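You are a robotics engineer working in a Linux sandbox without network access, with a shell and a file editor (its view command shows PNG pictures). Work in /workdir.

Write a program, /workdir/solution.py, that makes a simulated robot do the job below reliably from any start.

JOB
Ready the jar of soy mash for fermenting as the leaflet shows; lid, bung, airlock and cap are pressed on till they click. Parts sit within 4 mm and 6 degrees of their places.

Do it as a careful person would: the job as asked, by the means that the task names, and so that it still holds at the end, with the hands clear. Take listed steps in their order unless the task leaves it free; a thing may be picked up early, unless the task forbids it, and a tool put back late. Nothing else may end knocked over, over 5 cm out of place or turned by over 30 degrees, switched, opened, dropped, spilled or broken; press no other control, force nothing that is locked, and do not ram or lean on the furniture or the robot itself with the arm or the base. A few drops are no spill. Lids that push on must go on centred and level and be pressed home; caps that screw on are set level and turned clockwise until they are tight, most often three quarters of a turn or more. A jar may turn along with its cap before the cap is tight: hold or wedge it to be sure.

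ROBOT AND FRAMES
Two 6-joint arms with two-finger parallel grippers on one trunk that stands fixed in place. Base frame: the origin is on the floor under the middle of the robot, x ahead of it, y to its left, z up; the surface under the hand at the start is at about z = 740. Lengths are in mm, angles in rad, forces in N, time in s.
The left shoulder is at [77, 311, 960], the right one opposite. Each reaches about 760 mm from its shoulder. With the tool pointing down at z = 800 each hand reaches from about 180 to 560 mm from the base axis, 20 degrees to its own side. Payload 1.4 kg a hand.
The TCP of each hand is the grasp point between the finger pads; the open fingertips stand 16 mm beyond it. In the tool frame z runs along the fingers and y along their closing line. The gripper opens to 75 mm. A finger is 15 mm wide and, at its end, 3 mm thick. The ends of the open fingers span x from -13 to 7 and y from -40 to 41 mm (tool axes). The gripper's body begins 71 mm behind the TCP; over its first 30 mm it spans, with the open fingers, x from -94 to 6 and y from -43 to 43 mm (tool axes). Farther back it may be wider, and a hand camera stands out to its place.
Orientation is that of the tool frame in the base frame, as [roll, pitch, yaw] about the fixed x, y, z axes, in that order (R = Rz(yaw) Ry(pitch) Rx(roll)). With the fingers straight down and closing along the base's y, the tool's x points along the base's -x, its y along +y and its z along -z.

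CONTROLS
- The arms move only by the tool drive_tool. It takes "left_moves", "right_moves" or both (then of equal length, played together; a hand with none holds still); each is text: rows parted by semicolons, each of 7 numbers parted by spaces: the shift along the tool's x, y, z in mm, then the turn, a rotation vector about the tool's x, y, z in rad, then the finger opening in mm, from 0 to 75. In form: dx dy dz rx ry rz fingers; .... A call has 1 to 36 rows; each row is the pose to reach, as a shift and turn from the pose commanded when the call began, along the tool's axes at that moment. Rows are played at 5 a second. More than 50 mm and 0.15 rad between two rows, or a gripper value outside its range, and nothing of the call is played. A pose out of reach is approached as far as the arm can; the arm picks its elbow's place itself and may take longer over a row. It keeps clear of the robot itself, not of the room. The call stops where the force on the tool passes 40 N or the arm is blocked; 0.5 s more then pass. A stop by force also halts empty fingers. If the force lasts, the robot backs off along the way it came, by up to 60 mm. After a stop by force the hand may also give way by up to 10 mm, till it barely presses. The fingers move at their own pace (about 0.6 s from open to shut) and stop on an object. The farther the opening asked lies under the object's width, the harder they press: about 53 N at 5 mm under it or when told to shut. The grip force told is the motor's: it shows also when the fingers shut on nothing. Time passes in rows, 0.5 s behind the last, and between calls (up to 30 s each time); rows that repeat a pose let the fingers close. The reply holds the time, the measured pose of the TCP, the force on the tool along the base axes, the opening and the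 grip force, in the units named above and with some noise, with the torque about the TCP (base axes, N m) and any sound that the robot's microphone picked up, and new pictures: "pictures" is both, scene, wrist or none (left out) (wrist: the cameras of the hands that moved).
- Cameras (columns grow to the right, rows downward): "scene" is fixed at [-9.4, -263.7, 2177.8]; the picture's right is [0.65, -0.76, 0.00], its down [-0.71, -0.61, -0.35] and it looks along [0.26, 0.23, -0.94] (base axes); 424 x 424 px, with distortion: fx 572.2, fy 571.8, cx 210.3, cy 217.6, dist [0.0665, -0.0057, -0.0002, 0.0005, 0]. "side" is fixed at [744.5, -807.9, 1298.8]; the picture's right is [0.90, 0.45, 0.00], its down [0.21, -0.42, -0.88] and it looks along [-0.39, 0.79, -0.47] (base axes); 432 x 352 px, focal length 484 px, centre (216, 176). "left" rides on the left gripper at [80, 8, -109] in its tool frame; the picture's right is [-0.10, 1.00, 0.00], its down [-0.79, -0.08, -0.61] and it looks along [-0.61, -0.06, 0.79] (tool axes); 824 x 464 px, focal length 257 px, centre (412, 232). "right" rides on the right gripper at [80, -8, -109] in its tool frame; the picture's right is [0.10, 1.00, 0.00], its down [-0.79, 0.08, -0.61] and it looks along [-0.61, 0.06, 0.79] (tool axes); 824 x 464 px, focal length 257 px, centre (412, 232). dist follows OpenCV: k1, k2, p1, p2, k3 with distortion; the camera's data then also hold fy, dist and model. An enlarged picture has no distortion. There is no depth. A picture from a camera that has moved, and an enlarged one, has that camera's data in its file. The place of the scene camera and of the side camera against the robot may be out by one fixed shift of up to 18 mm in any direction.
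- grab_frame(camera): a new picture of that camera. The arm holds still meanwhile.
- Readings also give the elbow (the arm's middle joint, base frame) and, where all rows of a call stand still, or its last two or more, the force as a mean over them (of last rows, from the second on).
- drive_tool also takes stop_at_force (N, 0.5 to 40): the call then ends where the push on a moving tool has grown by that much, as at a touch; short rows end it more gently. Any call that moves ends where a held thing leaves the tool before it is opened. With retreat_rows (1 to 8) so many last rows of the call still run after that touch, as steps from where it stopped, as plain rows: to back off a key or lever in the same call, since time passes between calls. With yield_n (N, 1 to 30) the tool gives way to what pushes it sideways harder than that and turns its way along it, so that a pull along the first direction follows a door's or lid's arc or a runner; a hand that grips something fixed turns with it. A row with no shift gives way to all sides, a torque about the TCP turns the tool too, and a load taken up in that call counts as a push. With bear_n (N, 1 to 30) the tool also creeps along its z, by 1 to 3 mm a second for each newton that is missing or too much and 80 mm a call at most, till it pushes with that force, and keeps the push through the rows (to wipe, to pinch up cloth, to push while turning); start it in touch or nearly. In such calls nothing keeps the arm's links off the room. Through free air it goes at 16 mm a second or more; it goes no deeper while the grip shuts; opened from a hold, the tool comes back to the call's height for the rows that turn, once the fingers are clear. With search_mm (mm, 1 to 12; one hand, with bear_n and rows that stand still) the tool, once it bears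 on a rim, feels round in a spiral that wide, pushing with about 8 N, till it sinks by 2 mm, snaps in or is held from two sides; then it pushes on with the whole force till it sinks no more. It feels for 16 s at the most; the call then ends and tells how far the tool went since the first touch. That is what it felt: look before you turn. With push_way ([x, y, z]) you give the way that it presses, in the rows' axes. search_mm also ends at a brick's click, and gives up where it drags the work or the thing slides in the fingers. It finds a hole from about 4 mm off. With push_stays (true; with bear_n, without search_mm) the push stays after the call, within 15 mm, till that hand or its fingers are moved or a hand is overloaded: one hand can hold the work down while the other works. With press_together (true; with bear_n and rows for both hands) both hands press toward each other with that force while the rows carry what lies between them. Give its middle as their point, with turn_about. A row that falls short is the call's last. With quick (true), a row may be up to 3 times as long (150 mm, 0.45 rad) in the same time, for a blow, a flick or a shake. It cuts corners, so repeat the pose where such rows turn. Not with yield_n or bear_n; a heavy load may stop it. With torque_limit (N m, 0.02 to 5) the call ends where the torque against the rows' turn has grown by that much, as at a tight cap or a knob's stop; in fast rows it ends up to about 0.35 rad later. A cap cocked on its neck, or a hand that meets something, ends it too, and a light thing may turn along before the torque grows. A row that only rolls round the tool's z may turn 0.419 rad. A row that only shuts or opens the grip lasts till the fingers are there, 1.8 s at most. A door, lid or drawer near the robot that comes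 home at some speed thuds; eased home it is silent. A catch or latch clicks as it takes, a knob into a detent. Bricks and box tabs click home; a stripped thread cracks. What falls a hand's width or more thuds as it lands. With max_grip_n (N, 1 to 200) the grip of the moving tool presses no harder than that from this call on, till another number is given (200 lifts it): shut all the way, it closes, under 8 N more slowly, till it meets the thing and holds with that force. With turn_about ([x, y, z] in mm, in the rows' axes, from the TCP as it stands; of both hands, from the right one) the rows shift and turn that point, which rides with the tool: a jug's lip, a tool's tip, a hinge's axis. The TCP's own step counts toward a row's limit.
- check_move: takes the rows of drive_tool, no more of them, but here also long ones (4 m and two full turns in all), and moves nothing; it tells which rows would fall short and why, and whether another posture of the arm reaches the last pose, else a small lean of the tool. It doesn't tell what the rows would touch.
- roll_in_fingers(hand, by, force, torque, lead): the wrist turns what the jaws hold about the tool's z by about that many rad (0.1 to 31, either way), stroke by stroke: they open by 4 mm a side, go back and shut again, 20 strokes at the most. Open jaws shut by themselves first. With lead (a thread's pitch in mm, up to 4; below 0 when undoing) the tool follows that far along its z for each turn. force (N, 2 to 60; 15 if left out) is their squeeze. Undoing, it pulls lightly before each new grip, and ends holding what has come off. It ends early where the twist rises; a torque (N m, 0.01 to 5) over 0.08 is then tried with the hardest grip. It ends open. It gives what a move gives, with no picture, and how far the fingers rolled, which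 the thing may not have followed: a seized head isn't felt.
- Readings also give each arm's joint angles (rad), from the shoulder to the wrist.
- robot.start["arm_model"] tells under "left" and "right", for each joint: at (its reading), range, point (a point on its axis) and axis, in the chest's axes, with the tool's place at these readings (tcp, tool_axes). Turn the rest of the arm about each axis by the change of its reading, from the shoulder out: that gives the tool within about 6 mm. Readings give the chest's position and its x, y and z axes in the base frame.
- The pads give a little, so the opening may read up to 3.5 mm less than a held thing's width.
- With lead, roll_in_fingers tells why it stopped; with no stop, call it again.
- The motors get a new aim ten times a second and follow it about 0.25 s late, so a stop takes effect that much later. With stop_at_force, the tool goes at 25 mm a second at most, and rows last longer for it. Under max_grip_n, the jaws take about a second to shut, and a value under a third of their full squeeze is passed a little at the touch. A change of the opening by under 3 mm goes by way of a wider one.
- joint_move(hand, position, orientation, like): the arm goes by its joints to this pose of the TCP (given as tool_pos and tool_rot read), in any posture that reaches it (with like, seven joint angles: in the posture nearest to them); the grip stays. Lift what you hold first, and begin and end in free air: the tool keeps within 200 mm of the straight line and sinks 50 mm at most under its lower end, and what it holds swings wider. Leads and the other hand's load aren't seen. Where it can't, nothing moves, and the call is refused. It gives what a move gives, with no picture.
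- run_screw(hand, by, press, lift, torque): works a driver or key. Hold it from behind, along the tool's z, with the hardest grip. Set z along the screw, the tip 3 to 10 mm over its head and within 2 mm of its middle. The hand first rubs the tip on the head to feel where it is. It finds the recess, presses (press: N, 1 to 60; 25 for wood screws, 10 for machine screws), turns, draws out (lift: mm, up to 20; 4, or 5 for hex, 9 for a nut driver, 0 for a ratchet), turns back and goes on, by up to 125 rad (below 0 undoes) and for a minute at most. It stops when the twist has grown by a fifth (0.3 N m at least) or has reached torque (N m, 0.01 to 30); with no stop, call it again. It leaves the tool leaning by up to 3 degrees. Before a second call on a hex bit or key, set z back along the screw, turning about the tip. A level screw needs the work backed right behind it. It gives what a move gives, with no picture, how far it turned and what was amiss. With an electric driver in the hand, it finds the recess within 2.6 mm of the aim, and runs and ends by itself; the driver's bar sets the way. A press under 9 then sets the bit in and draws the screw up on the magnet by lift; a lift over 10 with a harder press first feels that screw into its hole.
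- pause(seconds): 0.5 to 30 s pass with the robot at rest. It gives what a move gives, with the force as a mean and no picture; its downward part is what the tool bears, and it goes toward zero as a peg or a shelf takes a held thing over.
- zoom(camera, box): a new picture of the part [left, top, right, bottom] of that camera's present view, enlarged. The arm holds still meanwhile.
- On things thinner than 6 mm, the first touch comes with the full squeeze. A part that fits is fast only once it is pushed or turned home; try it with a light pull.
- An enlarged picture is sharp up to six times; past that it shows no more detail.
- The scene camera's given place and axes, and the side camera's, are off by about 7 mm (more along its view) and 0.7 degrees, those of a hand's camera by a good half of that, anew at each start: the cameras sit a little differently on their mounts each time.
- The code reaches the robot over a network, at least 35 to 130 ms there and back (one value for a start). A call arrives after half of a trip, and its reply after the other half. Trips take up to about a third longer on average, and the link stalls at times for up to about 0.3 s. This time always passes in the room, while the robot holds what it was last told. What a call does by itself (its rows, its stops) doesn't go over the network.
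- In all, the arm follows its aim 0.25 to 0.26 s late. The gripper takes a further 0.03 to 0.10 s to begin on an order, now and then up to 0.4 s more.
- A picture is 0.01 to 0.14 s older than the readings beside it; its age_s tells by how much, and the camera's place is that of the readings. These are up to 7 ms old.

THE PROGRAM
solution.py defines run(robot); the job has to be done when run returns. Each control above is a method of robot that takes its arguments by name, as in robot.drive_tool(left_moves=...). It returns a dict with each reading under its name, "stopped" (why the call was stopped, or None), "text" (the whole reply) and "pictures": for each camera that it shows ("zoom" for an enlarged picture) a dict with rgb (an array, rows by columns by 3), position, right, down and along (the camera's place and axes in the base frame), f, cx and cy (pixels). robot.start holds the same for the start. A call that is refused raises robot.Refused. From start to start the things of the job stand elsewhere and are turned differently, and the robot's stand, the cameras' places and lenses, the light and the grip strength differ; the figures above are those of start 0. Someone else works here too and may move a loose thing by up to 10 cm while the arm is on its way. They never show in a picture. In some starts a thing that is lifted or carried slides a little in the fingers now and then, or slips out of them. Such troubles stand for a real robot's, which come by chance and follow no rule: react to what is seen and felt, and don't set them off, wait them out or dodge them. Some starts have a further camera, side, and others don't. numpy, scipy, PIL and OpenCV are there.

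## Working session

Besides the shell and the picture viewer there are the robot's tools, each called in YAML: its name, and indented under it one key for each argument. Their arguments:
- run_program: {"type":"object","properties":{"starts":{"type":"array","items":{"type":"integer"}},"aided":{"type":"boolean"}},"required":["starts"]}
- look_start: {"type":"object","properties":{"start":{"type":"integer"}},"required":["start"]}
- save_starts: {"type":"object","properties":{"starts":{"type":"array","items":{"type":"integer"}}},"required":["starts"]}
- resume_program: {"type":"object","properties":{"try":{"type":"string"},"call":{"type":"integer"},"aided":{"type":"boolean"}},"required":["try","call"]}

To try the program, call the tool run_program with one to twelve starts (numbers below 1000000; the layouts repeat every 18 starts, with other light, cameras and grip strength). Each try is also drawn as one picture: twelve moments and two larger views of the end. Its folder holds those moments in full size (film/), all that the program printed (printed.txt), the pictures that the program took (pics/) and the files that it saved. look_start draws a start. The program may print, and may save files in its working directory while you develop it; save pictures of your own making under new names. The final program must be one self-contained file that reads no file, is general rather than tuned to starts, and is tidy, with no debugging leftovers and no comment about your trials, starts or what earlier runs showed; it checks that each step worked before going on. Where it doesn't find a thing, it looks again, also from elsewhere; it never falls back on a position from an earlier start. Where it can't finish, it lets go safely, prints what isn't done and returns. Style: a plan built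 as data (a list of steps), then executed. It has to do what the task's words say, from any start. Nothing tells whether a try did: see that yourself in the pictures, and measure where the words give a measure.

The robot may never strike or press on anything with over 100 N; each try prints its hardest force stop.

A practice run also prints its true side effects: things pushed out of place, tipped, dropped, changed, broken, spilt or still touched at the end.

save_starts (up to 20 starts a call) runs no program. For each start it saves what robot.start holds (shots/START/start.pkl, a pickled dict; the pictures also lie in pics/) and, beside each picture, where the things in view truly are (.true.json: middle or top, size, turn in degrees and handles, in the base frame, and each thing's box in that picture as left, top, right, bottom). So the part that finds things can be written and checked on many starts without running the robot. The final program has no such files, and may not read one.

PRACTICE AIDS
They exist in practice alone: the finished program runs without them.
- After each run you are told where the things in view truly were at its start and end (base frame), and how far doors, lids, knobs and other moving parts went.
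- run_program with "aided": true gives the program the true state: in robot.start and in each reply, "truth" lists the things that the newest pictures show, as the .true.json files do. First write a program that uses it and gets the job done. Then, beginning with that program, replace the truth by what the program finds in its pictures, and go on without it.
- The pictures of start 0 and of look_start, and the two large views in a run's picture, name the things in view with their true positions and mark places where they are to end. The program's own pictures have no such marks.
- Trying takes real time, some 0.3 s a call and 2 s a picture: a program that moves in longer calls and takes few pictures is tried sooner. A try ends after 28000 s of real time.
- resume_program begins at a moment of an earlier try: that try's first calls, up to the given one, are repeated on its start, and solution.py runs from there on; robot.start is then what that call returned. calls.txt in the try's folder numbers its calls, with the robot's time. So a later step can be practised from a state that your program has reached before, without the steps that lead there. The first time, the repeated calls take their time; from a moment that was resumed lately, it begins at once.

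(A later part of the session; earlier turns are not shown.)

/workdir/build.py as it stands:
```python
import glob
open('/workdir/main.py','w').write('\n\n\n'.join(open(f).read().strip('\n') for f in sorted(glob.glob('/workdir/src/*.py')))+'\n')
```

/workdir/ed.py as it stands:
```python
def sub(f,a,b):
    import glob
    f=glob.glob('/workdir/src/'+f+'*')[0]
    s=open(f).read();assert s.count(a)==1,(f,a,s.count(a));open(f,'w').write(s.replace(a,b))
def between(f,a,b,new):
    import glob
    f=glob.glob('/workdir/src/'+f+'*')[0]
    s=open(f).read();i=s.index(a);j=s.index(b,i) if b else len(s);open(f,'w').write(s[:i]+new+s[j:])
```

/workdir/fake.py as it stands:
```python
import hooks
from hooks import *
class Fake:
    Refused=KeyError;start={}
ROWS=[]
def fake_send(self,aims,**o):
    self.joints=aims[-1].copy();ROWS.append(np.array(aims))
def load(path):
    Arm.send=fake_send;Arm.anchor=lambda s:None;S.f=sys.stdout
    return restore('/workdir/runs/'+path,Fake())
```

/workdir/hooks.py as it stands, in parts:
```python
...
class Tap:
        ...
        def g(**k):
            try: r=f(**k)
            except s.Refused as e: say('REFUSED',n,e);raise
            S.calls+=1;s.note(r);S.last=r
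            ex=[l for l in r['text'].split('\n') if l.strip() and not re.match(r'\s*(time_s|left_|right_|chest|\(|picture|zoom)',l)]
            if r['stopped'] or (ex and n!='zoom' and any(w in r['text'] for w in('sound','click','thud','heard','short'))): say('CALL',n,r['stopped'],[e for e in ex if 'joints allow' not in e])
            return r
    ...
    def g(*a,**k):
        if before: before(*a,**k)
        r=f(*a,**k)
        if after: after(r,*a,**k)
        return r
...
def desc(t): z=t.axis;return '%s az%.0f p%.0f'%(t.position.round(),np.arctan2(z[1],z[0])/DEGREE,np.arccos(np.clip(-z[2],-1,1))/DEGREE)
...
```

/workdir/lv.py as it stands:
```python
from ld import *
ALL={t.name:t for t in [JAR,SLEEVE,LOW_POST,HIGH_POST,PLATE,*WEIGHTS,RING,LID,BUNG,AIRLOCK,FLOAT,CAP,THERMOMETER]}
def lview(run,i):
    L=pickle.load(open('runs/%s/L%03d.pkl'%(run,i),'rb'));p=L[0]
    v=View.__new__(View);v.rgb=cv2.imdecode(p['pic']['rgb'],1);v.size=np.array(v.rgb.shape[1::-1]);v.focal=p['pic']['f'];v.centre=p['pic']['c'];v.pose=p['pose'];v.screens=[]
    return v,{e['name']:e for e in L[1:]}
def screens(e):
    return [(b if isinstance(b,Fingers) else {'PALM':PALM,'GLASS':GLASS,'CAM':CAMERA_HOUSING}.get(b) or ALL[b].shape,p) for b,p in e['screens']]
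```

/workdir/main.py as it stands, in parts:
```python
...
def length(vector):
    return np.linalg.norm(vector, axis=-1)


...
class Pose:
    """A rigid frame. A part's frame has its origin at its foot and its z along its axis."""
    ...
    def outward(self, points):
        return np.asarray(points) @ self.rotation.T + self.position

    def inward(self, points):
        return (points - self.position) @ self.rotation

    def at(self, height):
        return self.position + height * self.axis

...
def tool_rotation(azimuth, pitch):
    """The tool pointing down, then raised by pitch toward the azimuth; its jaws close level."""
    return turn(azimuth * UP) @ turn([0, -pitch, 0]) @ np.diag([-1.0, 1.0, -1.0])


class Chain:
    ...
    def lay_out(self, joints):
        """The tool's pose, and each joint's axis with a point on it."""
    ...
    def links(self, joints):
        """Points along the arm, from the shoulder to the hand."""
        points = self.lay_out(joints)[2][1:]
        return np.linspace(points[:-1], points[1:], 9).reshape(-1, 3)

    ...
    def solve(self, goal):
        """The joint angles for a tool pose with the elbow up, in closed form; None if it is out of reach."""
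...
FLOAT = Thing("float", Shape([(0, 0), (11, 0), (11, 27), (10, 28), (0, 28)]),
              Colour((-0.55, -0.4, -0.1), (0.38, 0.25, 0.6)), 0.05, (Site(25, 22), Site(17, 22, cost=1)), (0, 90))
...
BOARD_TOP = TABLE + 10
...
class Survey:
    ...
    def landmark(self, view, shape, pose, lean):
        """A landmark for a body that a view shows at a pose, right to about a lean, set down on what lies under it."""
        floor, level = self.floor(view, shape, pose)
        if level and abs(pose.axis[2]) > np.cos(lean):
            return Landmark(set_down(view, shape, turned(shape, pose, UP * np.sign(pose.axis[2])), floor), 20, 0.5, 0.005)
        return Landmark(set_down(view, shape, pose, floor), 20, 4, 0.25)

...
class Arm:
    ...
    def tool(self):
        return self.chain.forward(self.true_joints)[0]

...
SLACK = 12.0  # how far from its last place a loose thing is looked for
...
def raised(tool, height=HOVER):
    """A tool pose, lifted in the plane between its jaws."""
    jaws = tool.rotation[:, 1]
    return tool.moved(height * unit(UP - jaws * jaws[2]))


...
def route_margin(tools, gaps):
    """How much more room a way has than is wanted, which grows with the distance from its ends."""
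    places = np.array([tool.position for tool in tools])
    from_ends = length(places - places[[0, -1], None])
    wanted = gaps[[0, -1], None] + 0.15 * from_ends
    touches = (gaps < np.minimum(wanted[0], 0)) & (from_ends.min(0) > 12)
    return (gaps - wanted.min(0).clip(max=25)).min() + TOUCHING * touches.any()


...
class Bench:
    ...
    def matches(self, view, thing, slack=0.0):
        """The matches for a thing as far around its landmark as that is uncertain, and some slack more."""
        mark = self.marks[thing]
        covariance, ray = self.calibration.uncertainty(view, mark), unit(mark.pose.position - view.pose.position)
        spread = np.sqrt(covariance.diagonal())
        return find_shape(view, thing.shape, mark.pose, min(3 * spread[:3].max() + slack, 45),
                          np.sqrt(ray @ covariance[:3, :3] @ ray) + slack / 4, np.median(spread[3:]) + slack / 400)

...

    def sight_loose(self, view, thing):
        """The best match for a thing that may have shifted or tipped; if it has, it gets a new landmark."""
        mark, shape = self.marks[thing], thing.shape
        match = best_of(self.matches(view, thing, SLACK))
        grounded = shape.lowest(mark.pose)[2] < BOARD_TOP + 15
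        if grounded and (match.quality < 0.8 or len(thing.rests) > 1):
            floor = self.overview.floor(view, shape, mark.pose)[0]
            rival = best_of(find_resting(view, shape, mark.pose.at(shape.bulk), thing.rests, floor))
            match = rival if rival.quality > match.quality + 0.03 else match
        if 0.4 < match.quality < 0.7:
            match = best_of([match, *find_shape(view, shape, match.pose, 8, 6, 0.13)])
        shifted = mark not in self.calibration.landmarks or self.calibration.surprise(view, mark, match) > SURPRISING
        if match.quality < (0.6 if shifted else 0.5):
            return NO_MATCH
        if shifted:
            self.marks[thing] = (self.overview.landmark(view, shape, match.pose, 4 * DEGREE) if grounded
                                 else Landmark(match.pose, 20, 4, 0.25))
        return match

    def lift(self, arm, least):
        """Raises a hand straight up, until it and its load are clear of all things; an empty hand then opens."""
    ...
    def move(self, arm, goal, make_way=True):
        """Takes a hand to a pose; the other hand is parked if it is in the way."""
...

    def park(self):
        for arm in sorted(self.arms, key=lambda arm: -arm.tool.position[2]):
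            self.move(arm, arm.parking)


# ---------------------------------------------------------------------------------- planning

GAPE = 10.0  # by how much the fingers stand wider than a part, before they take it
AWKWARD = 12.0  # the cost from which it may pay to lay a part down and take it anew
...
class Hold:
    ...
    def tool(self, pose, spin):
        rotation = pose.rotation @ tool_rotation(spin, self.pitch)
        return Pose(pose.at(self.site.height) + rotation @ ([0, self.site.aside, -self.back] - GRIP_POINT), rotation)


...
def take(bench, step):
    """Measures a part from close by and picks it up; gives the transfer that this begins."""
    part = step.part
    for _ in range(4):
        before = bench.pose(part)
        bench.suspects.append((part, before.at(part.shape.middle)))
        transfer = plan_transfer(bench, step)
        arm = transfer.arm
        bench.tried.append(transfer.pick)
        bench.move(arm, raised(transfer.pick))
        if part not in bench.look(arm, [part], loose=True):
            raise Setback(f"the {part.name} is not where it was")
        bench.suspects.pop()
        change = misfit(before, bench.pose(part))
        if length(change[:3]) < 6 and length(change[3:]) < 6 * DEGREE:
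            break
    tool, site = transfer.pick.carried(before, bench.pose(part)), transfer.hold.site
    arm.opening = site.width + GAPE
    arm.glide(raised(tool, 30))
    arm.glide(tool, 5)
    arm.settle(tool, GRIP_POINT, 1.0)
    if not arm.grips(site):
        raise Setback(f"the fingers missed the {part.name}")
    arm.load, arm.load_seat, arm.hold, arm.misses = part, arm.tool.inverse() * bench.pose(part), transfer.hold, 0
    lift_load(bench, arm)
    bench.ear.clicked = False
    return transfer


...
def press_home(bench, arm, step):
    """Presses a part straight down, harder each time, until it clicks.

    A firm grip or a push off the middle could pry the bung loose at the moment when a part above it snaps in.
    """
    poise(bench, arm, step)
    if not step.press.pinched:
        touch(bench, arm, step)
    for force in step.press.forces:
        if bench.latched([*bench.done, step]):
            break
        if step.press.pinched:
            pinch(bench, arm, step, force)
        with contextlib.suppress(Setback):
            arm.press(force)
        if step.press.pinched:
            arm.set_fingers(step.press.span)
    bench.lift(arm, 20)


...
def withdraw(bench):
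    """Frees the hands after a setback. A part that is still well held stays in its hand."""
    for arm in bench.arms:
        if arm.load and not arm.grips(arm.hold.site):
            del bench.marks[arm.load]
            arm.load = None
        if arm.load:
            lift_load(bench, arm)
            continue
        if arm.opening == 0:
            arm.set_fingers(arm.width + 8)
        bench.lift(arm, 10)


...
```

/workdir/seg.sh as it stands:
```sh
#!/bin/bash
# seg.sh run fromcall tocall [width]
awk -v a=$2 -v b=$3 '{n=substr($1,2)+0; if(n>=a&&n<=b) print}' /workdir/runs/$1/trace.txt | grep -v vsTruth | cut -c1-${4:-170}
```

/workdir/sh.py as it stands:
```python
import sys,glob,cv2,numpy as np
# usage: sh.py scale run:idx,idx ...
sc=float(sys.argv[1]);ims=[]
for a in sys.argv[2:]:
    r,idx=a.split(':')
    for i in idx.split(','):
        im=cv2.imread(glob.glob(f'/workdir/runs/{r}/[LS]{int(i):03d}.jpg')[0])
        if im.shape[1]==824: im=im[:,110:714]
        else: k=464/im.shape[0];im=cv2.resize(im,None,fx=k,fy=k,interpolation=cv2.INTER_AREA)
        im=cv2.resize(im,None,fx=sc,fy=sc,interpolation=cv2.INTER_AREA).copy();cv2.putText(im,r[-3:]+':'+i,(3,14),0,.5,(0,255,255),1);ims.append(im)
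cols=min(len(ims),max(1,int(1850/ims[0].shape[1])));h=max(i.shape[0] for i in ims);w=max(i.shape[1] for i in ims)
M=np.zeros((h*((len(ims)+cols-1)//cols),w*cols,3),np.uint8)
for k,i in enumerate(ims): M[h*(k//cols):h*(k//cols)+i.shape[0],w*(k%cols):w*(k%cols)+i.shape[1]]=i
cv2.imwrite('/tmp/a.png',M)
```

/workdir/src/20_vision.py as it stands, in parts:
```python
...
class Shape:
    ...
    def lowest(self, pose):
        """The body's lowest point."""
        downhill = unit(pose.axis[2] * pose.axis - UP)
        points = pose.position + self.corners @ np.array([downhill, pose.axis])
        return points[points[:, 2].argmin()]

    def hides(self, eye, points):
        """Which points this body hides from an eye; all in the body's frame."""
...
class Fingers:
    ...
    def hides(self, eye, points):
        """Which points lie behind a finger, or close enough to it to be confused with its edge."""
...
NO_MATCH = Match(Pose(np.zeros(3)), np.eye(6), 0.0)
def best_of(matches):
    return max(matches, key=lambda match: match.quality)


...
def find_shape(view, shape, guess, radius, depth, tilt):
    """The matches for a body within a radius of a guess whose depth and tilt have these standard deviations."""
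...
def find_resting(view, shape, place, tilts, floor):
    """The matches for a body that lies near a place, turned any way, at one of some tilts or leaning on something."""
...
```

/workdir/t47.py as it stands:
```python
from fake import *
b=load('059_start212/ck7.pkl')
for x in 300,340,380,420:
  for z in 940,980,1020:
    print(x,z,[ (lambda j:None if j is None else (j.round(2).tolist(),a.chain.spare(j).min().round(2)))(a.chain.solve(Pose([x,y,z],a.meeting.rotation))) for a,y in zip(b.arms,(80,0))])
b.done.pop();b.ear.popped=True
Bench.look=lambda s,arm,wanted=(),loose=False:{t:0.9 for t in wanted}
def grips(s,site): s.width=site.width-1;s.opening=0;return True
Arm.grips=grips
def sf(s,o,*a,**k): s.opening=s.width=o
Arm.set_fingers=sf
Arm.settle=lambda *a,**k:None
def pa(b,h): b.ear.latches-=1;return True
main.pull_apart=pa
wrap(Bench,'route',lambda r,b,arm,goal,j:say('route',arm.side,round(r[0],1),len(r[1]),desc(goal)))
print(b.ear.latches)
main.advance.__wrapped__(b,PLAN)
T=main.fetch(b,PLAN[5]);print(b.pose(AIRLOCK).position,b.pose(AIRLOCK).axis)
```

```bash
cd /workdir; for n in 4 5 6 8; do echo -n "step $n: "; for r in runs/05[79]_* runs/07[68]_*; do awk -v n=$n '/=== STEP/{s=$5} s==n&&/ press .*clicked True/&&!d{printf "%s ",$4;d=1}' $r/trace.txt; done; echo; done; ./seg.sh 078_start247 409 425 170;  ./seg.sh 078_start247 456 465 170; ./seg.sh 078_start247 316 324 170 | grep look
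```

```text
step 4: 16 11 16 16 16 16 11 16 16 16 11 16 16 11 16 16 16 16 16 16 11 16 16 16 16 11 16 16 16 16 11 16 16 16 11 16 16 
step 5: 4 4 4 4 4 4 4 4 4 4 4 4 4 4 4 4 4 4 4 4 4 4 4 4 4 4 4 4 4 4 4 4 4 4 4 
step 6: 3.5 3.5 3.5 3.5 3.5 3.5 3.5 3.5 3.5 3.5 3.5 3.5 3.5 3.5 3.5 3.5 3.5 3.5 3.5 3.5 3.5 3.5 3.5 3.5 3.5 3.5 3.5 3.5 3.5 3.5 3.5 3.5 3.5 3.5 3.5 3.5 3.5 3.5 
step 8: 2.5 2.5 2.5 2.5 2.5 2.5 2.5 2.5 2.5 2.5 2.5 2.5 2.5 2.5 2.5 2.5 2.5 4 2.5 2.5 2.5 2.5 2.5 2.5 2.5 2.5 2.5 2.5 2.5 2.5 2.5 2.5 4 2.5 2.5 2.5 
[409 732] look L088 r airlock q0.90 d[0.1 0.1 0.1]; cap q0.94 d[0.7 0.2 0. ]; bung q0.76; float q0.60
[410 732] look L089 l airlock q0.73 d[-0.  -0.1 -0.1]; cap q0.94 d[-0.2 -0.2  0.2]; mometer q0.87; gh post q0.95; bung q0.77; !float q0.53; ow post q0.74
[410 732]    held-vs-entry [ 0.4 -0.4  3.5 -0.5  0.2]
[411 736] dip 8.0 moved [-0.5  0.1 -8.8] F [-0.9 -1.2  1.2]
[411 736] lower True vs seat [-0.4 -0.5  4.6 -1.1  0.9] F [-0.9 -1.2  1.2]
[412 737] fingers 60 -> 60.2 ff0.0 tool [547.8  60.9 947.9] F [0.2 0.1 0.3]
[414 740] fingers 75 -> 75.0 ff0.0 tool [546.9  60.9 975.5] F [-0.3 -0.8  0.6]
[415 740] look L090 r airlock q0.96 d[-0.   0.   0.1]; cap q0.95 d[ 1.   1.1 -1.1]; bung q0.76
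[416 740] look L091 l airlock q0.93 d[-0.   0.  -0.1]; cap q0.97 d[-0.6 -0.5  0.4]; mometer q0.91; gh post q0.95; bung q0.79; ow post q0.74
[416 740] CHECK cap (5.5,) True [0.4 0.6 1.1 0.1 0.1]
[418 750] look L092 r airlock q0.94 d[-0.   0.1 -0. ]; cap q0.86 d[ 0.  0. -0.]; float q0.64
[419 753] fingers 0 -> 0.0 ff41.1 tool [547.9  60.  968.6] F [-0.6 -1.2 -0.3]
[420 755] settle n=0 [ 0.8 -0.7 -0.1 -0.   0.   0.1]
[423 758] settle n=2 [ 0.5 -0.7 -1.9  0.  -0.   0.3]
[424 760] dip 7.1 moved [-0.2  0.8 -5.7] F [-2.4 -1.3  1.7]
[425 764] press 2.5 moved [0.1 0.9 0.3] F [-2.5 -1.1 -0.8] clicked False
[456 836] look L099 r airlock q0.96 d[0. 0. 0.]; cap q0.96 d[-0.6  0.4  0.4]; bung q0.82
[456 836] CHECK cap (5.5,) True [0.4 0.1 0.9 0.1 0.3]
[458 846] look L100 l airlock q0.94 d[ 0.1 -0.  -0.1]; cap q0.72 d[ 0.1 -0.  -0.1]; bung q0.95; float q0.61
[459 848] fingers 0 -> 0.0 ff41.2 tool [546.8  71.2 965.4] F [-0.3 -0.1  0.9]
[462 852] settle n=2 [-0.1 -0.8  1.  -0.1 -0.1 -0.1]
[463 854] settle n=0 [-0.6 -0.3  0.8  0.   0.  -0. ]
[464 855] dip 4.2 moved [ 0.3 -0.  -3. ] F [ 1.2 -1.   0.5]
[465 859] CALL drive_tool None ['heard: snap']
[465 859] press 2.5 moved [0.6 0.  1.6] F [-0.5  0.   0.3] clicked True
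[318 555] look L072 r float q0.91 d[ 66.1 -11.    4.9]; mometer q0.94; gh post q0.74; ow post q0.77
[320 561] look L073 r float q0.93 d[-24.6   1.    7.7]; gh post q0.87; ow post q0.74
[322 567] look L074 r float q0.93 d[ 0.3 -0.  -0.1]; gh post q0.57
```

```bash
cd /workdir; python3 sh.py 0.6 078_start247:72,73,91,92,100
```

```text
(no output)
```

View /tmp/a.png

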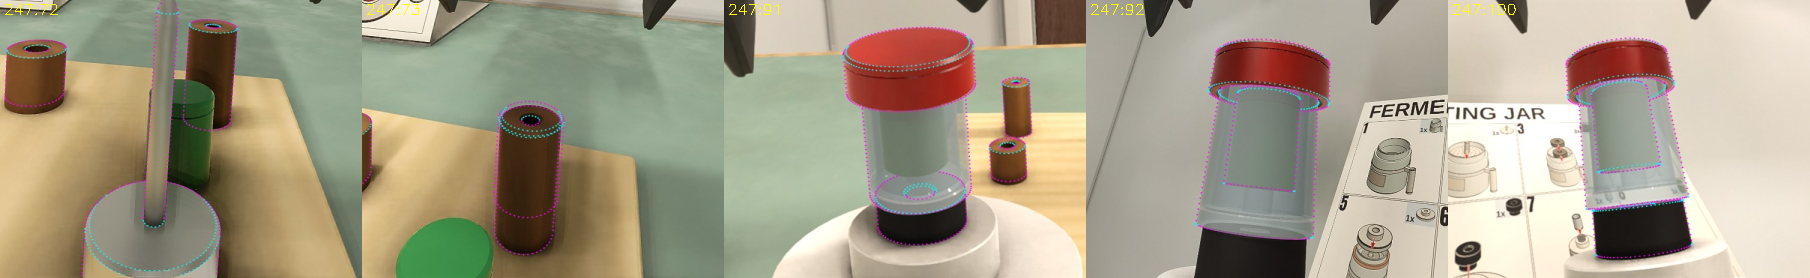

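```bash
cd /workdir; cat > /tmp/c.py <<'E'
from fake import *
b=load('078_start260/ck9.pkl');L,R=b.arms
print(desc(L.tool),L.chain.lay_out(L.true_joints)[2][2:].round().tolist())
q0=R.chain.solve(Pose([277.9,-127.1,806.4],tool_rotation(90*DEGREE,38*DEGREE)));q1=R.chain.solve(Pose([276,-114,809],tool_rotation(-95*DEGREE,34*DEGREE)))
q2=R.chain.solve(Pose([276,-114,809],tool_rotation(85*DEGREE,-34*DEGREE)))
for q in q0,q1,q2:
    A=R.chain.links(q);B=L.chain.links(L.true_joints);D=length(A[:,None]-B);H=L.tool.outward(HAND_SWEEP);E=length(A[:,None]-H)
    print(q,'links',D.min().round(),np.unravel_index(D.argmin(),D.shape),'links-hand',E.min().round(),np.unravel_index(E.argmin(),E.shape)[0],HAND_SWEEP[np.unravel_index(E.argmin(),E.shape)[1]])
E
PYTHONPATH=$PYTHONPATH:/workdir python3 /tmp/c.py; grep -h "would meet" runs/078_start260/trace.txt | tail -7 | cut -c1-170
```

```text
[ 322.  -57. 1012.] az-20 p40 [[107.0, 219.0, 1214.0], [234.0, 2.0, 1231.0], [271.0, -61.0, 1190.0], [275.0, -40.0, 1141.0]]
[ 0.4  0.1  2.5  0.2  1.  -1. ] links 197.0 (np.int64(29), np.int64(35)) links-hand 84.0 3 [ -2.  -40.5  16. ]
[0.8 0.6 1.9 1.2 1.9 2.6] links 72.0 (np.int64(21), np.int64(35)) links-hand 6.0 2 [  6.  19. -30.]
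[ 0.9  0.9  1.6  1.2  1.9 -0.5] links 78.0 (np.int64(13), np.int64(35)) links-hand 13.0 13 [  25.  -20. -103.]
[399 820] CALL drive_tool None ['left hand out of reach, approached as far as the arm can: row 2 (row 2: the arm would meet the other arm; short by 6.0 mm and 0.017 rad)'
[400 822] CALL drive_tool None ['left hand out of reach, approached as far as the arm can: row 2 (row 2: the arm would meet the other arm; short by 7.0 mm and 0.017 rad)'
[401 822] CALL drive_tool None ['left hand out of reach, approached as far as the arm can: row 2 (row 2: the arm would meet the other arm; short by 6.0 mm and 0.017 rad)'
[403 825] CALL drive_tool None ['right hand out of reach, approached as far as the arm can: row 4 (row 4: the arm would meet the other arm; short by 7.0 mm and 0.017 rad)
[404 826] CALL drive_tool None ['left hand out of reach, approached as far as the arm can: row 2 (row 2: the arm would meet the other arm; short by 7.0 mm and 0.017 rad)'
[405 828] CALL drive_tool None ['left hand out of reach, approached as far as the arm can: row 2 (row 2: the arm would meet the other arm; short by 6.0 mm and 0.017 rad)'
[406 828] CALL drive_tool None ['left hand out of reach, approached as far as the arm can: row 2 (row 2: the arm would meet the other arm; short by 7.0 mm and 0.017 rad)'
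```

```bash
cd /workdir; cat > /tmp/e.py <<'E'
from ed import *
sub('10','''        points = self.lay_out(joints)[2][1:]
''','''        tool, _, points = self.lay_out(joints)
        points = np.vstack([points[1:], points[5] + 70 * tool.axis])
''')
sub('10','from the shoulder to the hand','from the shoulder to the palm')
sub('60','''    places = np.array([tool.position for tool in tools])
    from_ends = length(places - places[[0, -1], None])
''','''    places = np.array([[tool.position, tool.at(-120)] for tool in tools])
    from_ends = length(places - places[[0, -1], None]).max(-1)
''')
between('60','    def park(self):',None,'''    def park(self):
        """Parks both hands, the higher one first unless the other is in its way."""
        lower, higher = sorted(self.arms, key=lambda arm: arm.tool.position[2])
        with contextlib.suppress(Setback):
            self.move(higher, higher.parking)
        for arm in lower, higher:
            self.move(arm, arm.parking)
''')
sub('80','''        bench.move(arm, raised(transfer.pick))
''','''        bench.move(arm.partner, arm.partner.parking)
        bench.move(arm, raised(transfer.pick))
''')
sub('80','''        bench.lift(arm, 10)''','''        with contextlib.suppress(Setback):
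            bench.lift(arm, 10)''')
between('60','    def sight_loose(self, view, thing):','        shifted = mark not in','''    def best_own(self, view, thing, matches):
        """The best of some matches for a thing that does not lie on another known thing of much its size."""
        def mistaken(match):
            beyond = 2 * match.pose.outward(thing.shape.filling) - view.pose.position
            return any(body.hides(pose.inward(view.pose.position), pose.inward(beyond)).mean() > 0.8
                       for body, pose in self.screens(thing) if 0.75 < body.radius / thing.shape.radius < 1.2)

        return best_of([NO_MATCH, *itertools.filterfalse(mistaken, matches)])

    def sight_loose(self, view, thing):
        """The best match for a thing that may have shifted or tipped; if it has, it gets a new landmark."""
        mark, shape = self.marks[thing], thing.shape
        match = self.best_own(view, thing, self.matches(view, thing, SLACK))
        grounded = shape.lowest(mark.pose)[2] < BOARD_TOP + 15
        if grounded and (match.quality < 0.8 or len(thing.rests) > 1):
            floor = self.overview.floor(view, shape, mark.pose)[0]
            rival = self.best_own(view, thing, find_resting(view, shape, mark.pose.at(shape.bulk), thing.rests, floor))
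            match = rival if rival.quality > match.quality + 0.03 else match
        if 0.4 < match.quality < 0.7:
            match = self.best_own(view, thing, [match, *find_shape(view, shape, match.pose, 8, 6, 0.13)])
''')
E
PYTHONPATH=$PYTHONPATH:/workdir python3 /tmp/e.py; python3 build.py; cat > /tmp/c.py <<'E'
from fake import *
from lv import lview,screens
b=load('078_start247/ck7.pkl');v,E=lview('078_start247',72);e=E['float'];v.screens=screens(e);g=e['guess']
for M in find_shape(v,FLOAT.shape,g,20,5,0.03),find_resting(v,FLOAT.shape,g.at(14),FLOAT.rests,750):
    for m in best_of(M),b.best_own(v,FLOAT,M): print(round(m.quality,2),m.pose.position-g.position,m.pose.axis)
E
PYTHONPATH=$PYTHONPATH:/workdir python3 /tmp/c.py; python3 t47.py | tail -15 | cut -c1-100; sed -n 1,80p src/20_vision.py
```

```text
0.87 [ 3.   0.1 -1.3] [-0.  0.  1.]
0.87 [ 3.   0.1 -1.3] [-0.  0.  1.]
0.94 [ 55.9 -10.6   8.2] [0. 0. 1.]
0.82 [ 51.8 -21.2  22.4] [ 0.1  1.  -0. ]
2
[327 0] plan airlock left final c0.5 h50 ph36 [526.  75. 927.] az-24 p36 -> [526.  75. 935.] az-24 p
[327 0] route right 1.7 3 [ 280. -450.  990.] az0 p0
[327 0] route left 1.4 3 [526.  75. 972.] az-24 p36
[327 0] comes_loose True [ 0. -0. 16.]
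[327 0] route left 0.0 2 [310.  35. 980.] az-90 p85
[327 0] route right 11.6 1 [310. -65. 958.] az90 p85
[327 0] REWIND 5
[327 0] route left -4.4 1 [375. 359. 845.] az12 p36
[327 0] route right 20.0 1 [ 325. -249.  809.] az60 p44
[327 0] plan bung right final c3.5 h22 ph56 [ 336. -230.  764.] az-120 p34 -> [526.  67. 900.] az48 
[327 0] route left 0.1 2 [280. 450. 990.] az0 p0
[327 0] route right 8.3 3 [ 336. -230.  809.] az-120 p34
[327 0] comes_loose True [-0. -0. 16.]
[380. 360. 741.] [0. 0. 1.]
# ---------------------------------------------------------------------------------- shapes and pictures

class Shape:
    """A body of revolution, given by closed outlines of (radius, height), each counter-clockwise."""

    CELL, AROUND = 0.25, 30

    def __init__(self, *outlines, clear=False):
        self.clear = clear
        self.outlines = [np.array(outline, float) for outline in outlines]
        self.corners = np.vstack(self.outlines)
        self.radius, self.height = self.corners.max(0)
        self.middle = (self.corners[:, 1].min() + self.height) / 2
        self.size = np.hypot(self.radius, self.height - self.middle)
        self.bulk = self.corners[self.corners[:, 0] > 0.9 * self.radius, 1].mean()  # the height at which it is widest
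        empty = np.ones((np.array([self.height + 2 * self.AROUND, self.radius + self.AROUND]) / self.CELL).astype(int), np.uint8)
        for outline in self.outlines:
            cv2.fillPoly(empty, [np.round((outline + [0, self.AROUND]) / self.CELL * 16).astype(np.int32)], 0, shift=4)
        outside, inside = (cv2.distanceTransform(mask, cv2.DIST_L2, 5) for mask in (empty, 1 - empty))
        self.distances = (outside - inside + 1 - empty) * self.CELL
        rows, columns = np.nonzero(1 - empty)
        shares = np.cumsum(columns / ((1 - empty) * np.arange(1, empty.shape[1] + 1)).max(1)[rows])
        chosen = np.searchsorted(shares, np.linspace(0.01, 0.99, 70) * shares[-1])
        self.filling = (columns[chosen, None] * self.CELL * heading(np.arange(70) * 2.4)
                        + (rows[chosen, None] * self.CELL - self.AROUND) * UP)
        self.skin = np.vstack([radius * heading(all_round(16)) + height * UP for radius, height in self.corners])

    def distance(self, points):
        """How far points in the body's frame lie outside it."""
        radius, height = np.hypot(points[..., 0], points[..., 1]), points[..., 2]
        column = np.minimum(radius / self.CELL + 0.5, self.distances.shape[1] - 1)
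        row = np.clip((height + self.AROUND) / self.CELL + 0.5, 0, self.distances.shape[0] - 1)
        at_least = np.maximum(radius - self.radius, abs(height - self.height / 2) - self.height / 2)
        return np.maximum(self.distances[row.astype(int), column.astype(int)], at_least)

    def lowest(self, pose):
        """The body's lowest point."""
        downhill = unit(pose.axis[2] * pose.axis - UP)
        points = pose.position + self.corners @ np.array([downhill, pose.axis])
        return points[points[:, 2].argmin()]

    def hides(self, eye, points):
        """Which points this body hides from an eye; all in the body's frame."""
        way, to_middle = unit(eye - points), self.middle * UP - points
        nearest = (to_middle * way).sum(1)
        near = (length(to_middle - way * nearest[:, None]) < self.size) & (nearest > -self.size)
        first = np.maximum(nearest[near] - self.size, 0.8)
        along = first[:, None] + (nearest[near] + self.size - first)[:, None] * np.linspace(0, 1, 70) ** 1.6
        near[near] = (self.distance(points[near, None] + way[near, None] * along[..., None]) < -0.1).any(1)
        return near

    def edges(self, eye, spacing):
        """Points on the edges that an eye sees, their directions, and whether they are contours or mere creases."""
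        eye_radius, eye_angle = np.hypot(eye[0], eye[1]), np.arctan2(eye[1], eye[0])
        found = []
        for outline in self.outlines:
            sides = np.roll(outline, -1, 0) - outline
            normals = unit(sides[:, ::-1] * [1, -1])
            for i, (radius, height) in enumerate(outline):
                if radius == 0:
                    continue
                angle = all_round(max(16, int(2 * np.pi * radius / spacing)))
                to_eye = np.c_[eye_radius * np.cos(angle - eye_angle) - radius, np.full_like(angle, eye[2] - height)]
                before, after = to_eye @ normals[i - 1] > 0, to_eye @ normals[i] > 0
                cos, sin, zero = np.cos(angle), np.sin(angle), 0 * angle
                circle = np.c_[radius * cos, radius * sin, height + zero, -sin, cos, zero, before ^ after]
                found.append(circle[before | after])
                if normals[i, 0] < 0.2 or length(sides[i]) < 1.9:
                    continue
                grazing = (radius - normals[i, 1] / normals[i, 0] * (eye[2] - height)) / max(eye_radius, 1e-6)
                if abs(grazing) < 0.98:
                    count = max(1, int(length(sides[i]) / spacing))
                    line = outline[i] + (np.arange(count)[:, None] + 0.5) / count * sides[i]
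                    for angle in eye_angle + np.arccos(grazing) * np.array([1, -1]):
                        plane = np.array([heading(angle), UP])
                        found.append(np.c_[line @ plane, np.tile(unit(sides[i]) @ plane, (count, 1)), np.ones(count)])
        found = np.vstack(found)
        found = found[~self.hides(eye, found[:, :3])]
        return found[:, :3], found[:, 3:6], found[:, 6] > 0
```

```bash
cd /workdir && ls && wc -l src/*.py main.py && cat build.py ed.py && cat dev_solution.py
```

```text
__pycache__
ba.py
build.py
dev.py
dev_solution.py
dimfit.py
dims.py
ed.py
ev.sh
fake.py
fits004.pkl
hooks.py
kin.py
ld.py
load.py
lv.py
main.py
mont.py
old
pics
plot.py
probe.py
runs
sb.py
seg.sh
sh.py
shapes.py
shots
solution.py
src
start0
sum.sh
t1.py
t10.py
t11.py
t12.py
t13.py
t14.py
t15.py
t16.py
t17.py
t18.py
t19.py
t2.py
t20.py
t21.py
t22.py
t23.py
t24.py
t25.py
t26.py
t27.py
t28.py
t29.py
t3.py
t30.py
t31.py
t32.py
t33.py
t34.py
t35.py
t36.py
t37.py
t38.py
t39.py
t4.py
t40.py
t41.py
t42.py
t43.py
t44.py
t45.py
t46.py
t47.py
t48.py
t49.py
t5.py
t6.py
t7.py
t8.py
t9.py
tr.sh
truths.py
vis.py
xp.py
   206 src/10_geometry.py
   368 src/20_vision.py
   118 src/25_shapes.py
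    66 src/30_cameras.py
    73 src/35_world.py
   210 src/40_survey.py
   238 src/50_arm.py
   354 src/60_bench.py
   153 src/70_planning.py
   347 src/80_work.py
    57 src/90_run.py
  2210 main.py
  4400 total
import glob
open('/workdir/main.py','w').write('\n\n\n'.join(open(f).read().strip('\n') for f in sorted(glob.glob('/workdir/src/*.py')))+'\n')
def sub(f,a,b):
    import glob
    f=glob.glob('/workdir/src/'+f+'*')[0]
    s=open(f).read();assert s.count(a)==1,(f,a,s.count(a));open(f,'w').write(s.replace(a,b))
def between(f,a,b,new):
    import glob
    f=glob.glob('/workdir/src/'+f+'*')[0]
    s=open(f).read();i=s.index(a);j=s.index(b,i) if b else len(s);open(f,'w').write(s[:i]+new+s[j:])
import sys,os
os.environ['OMP_NUM_THREADS']='1'
sys.path.insert(0,'/workdir')
import hooks
def run(robot): hooks.go(robot)
```

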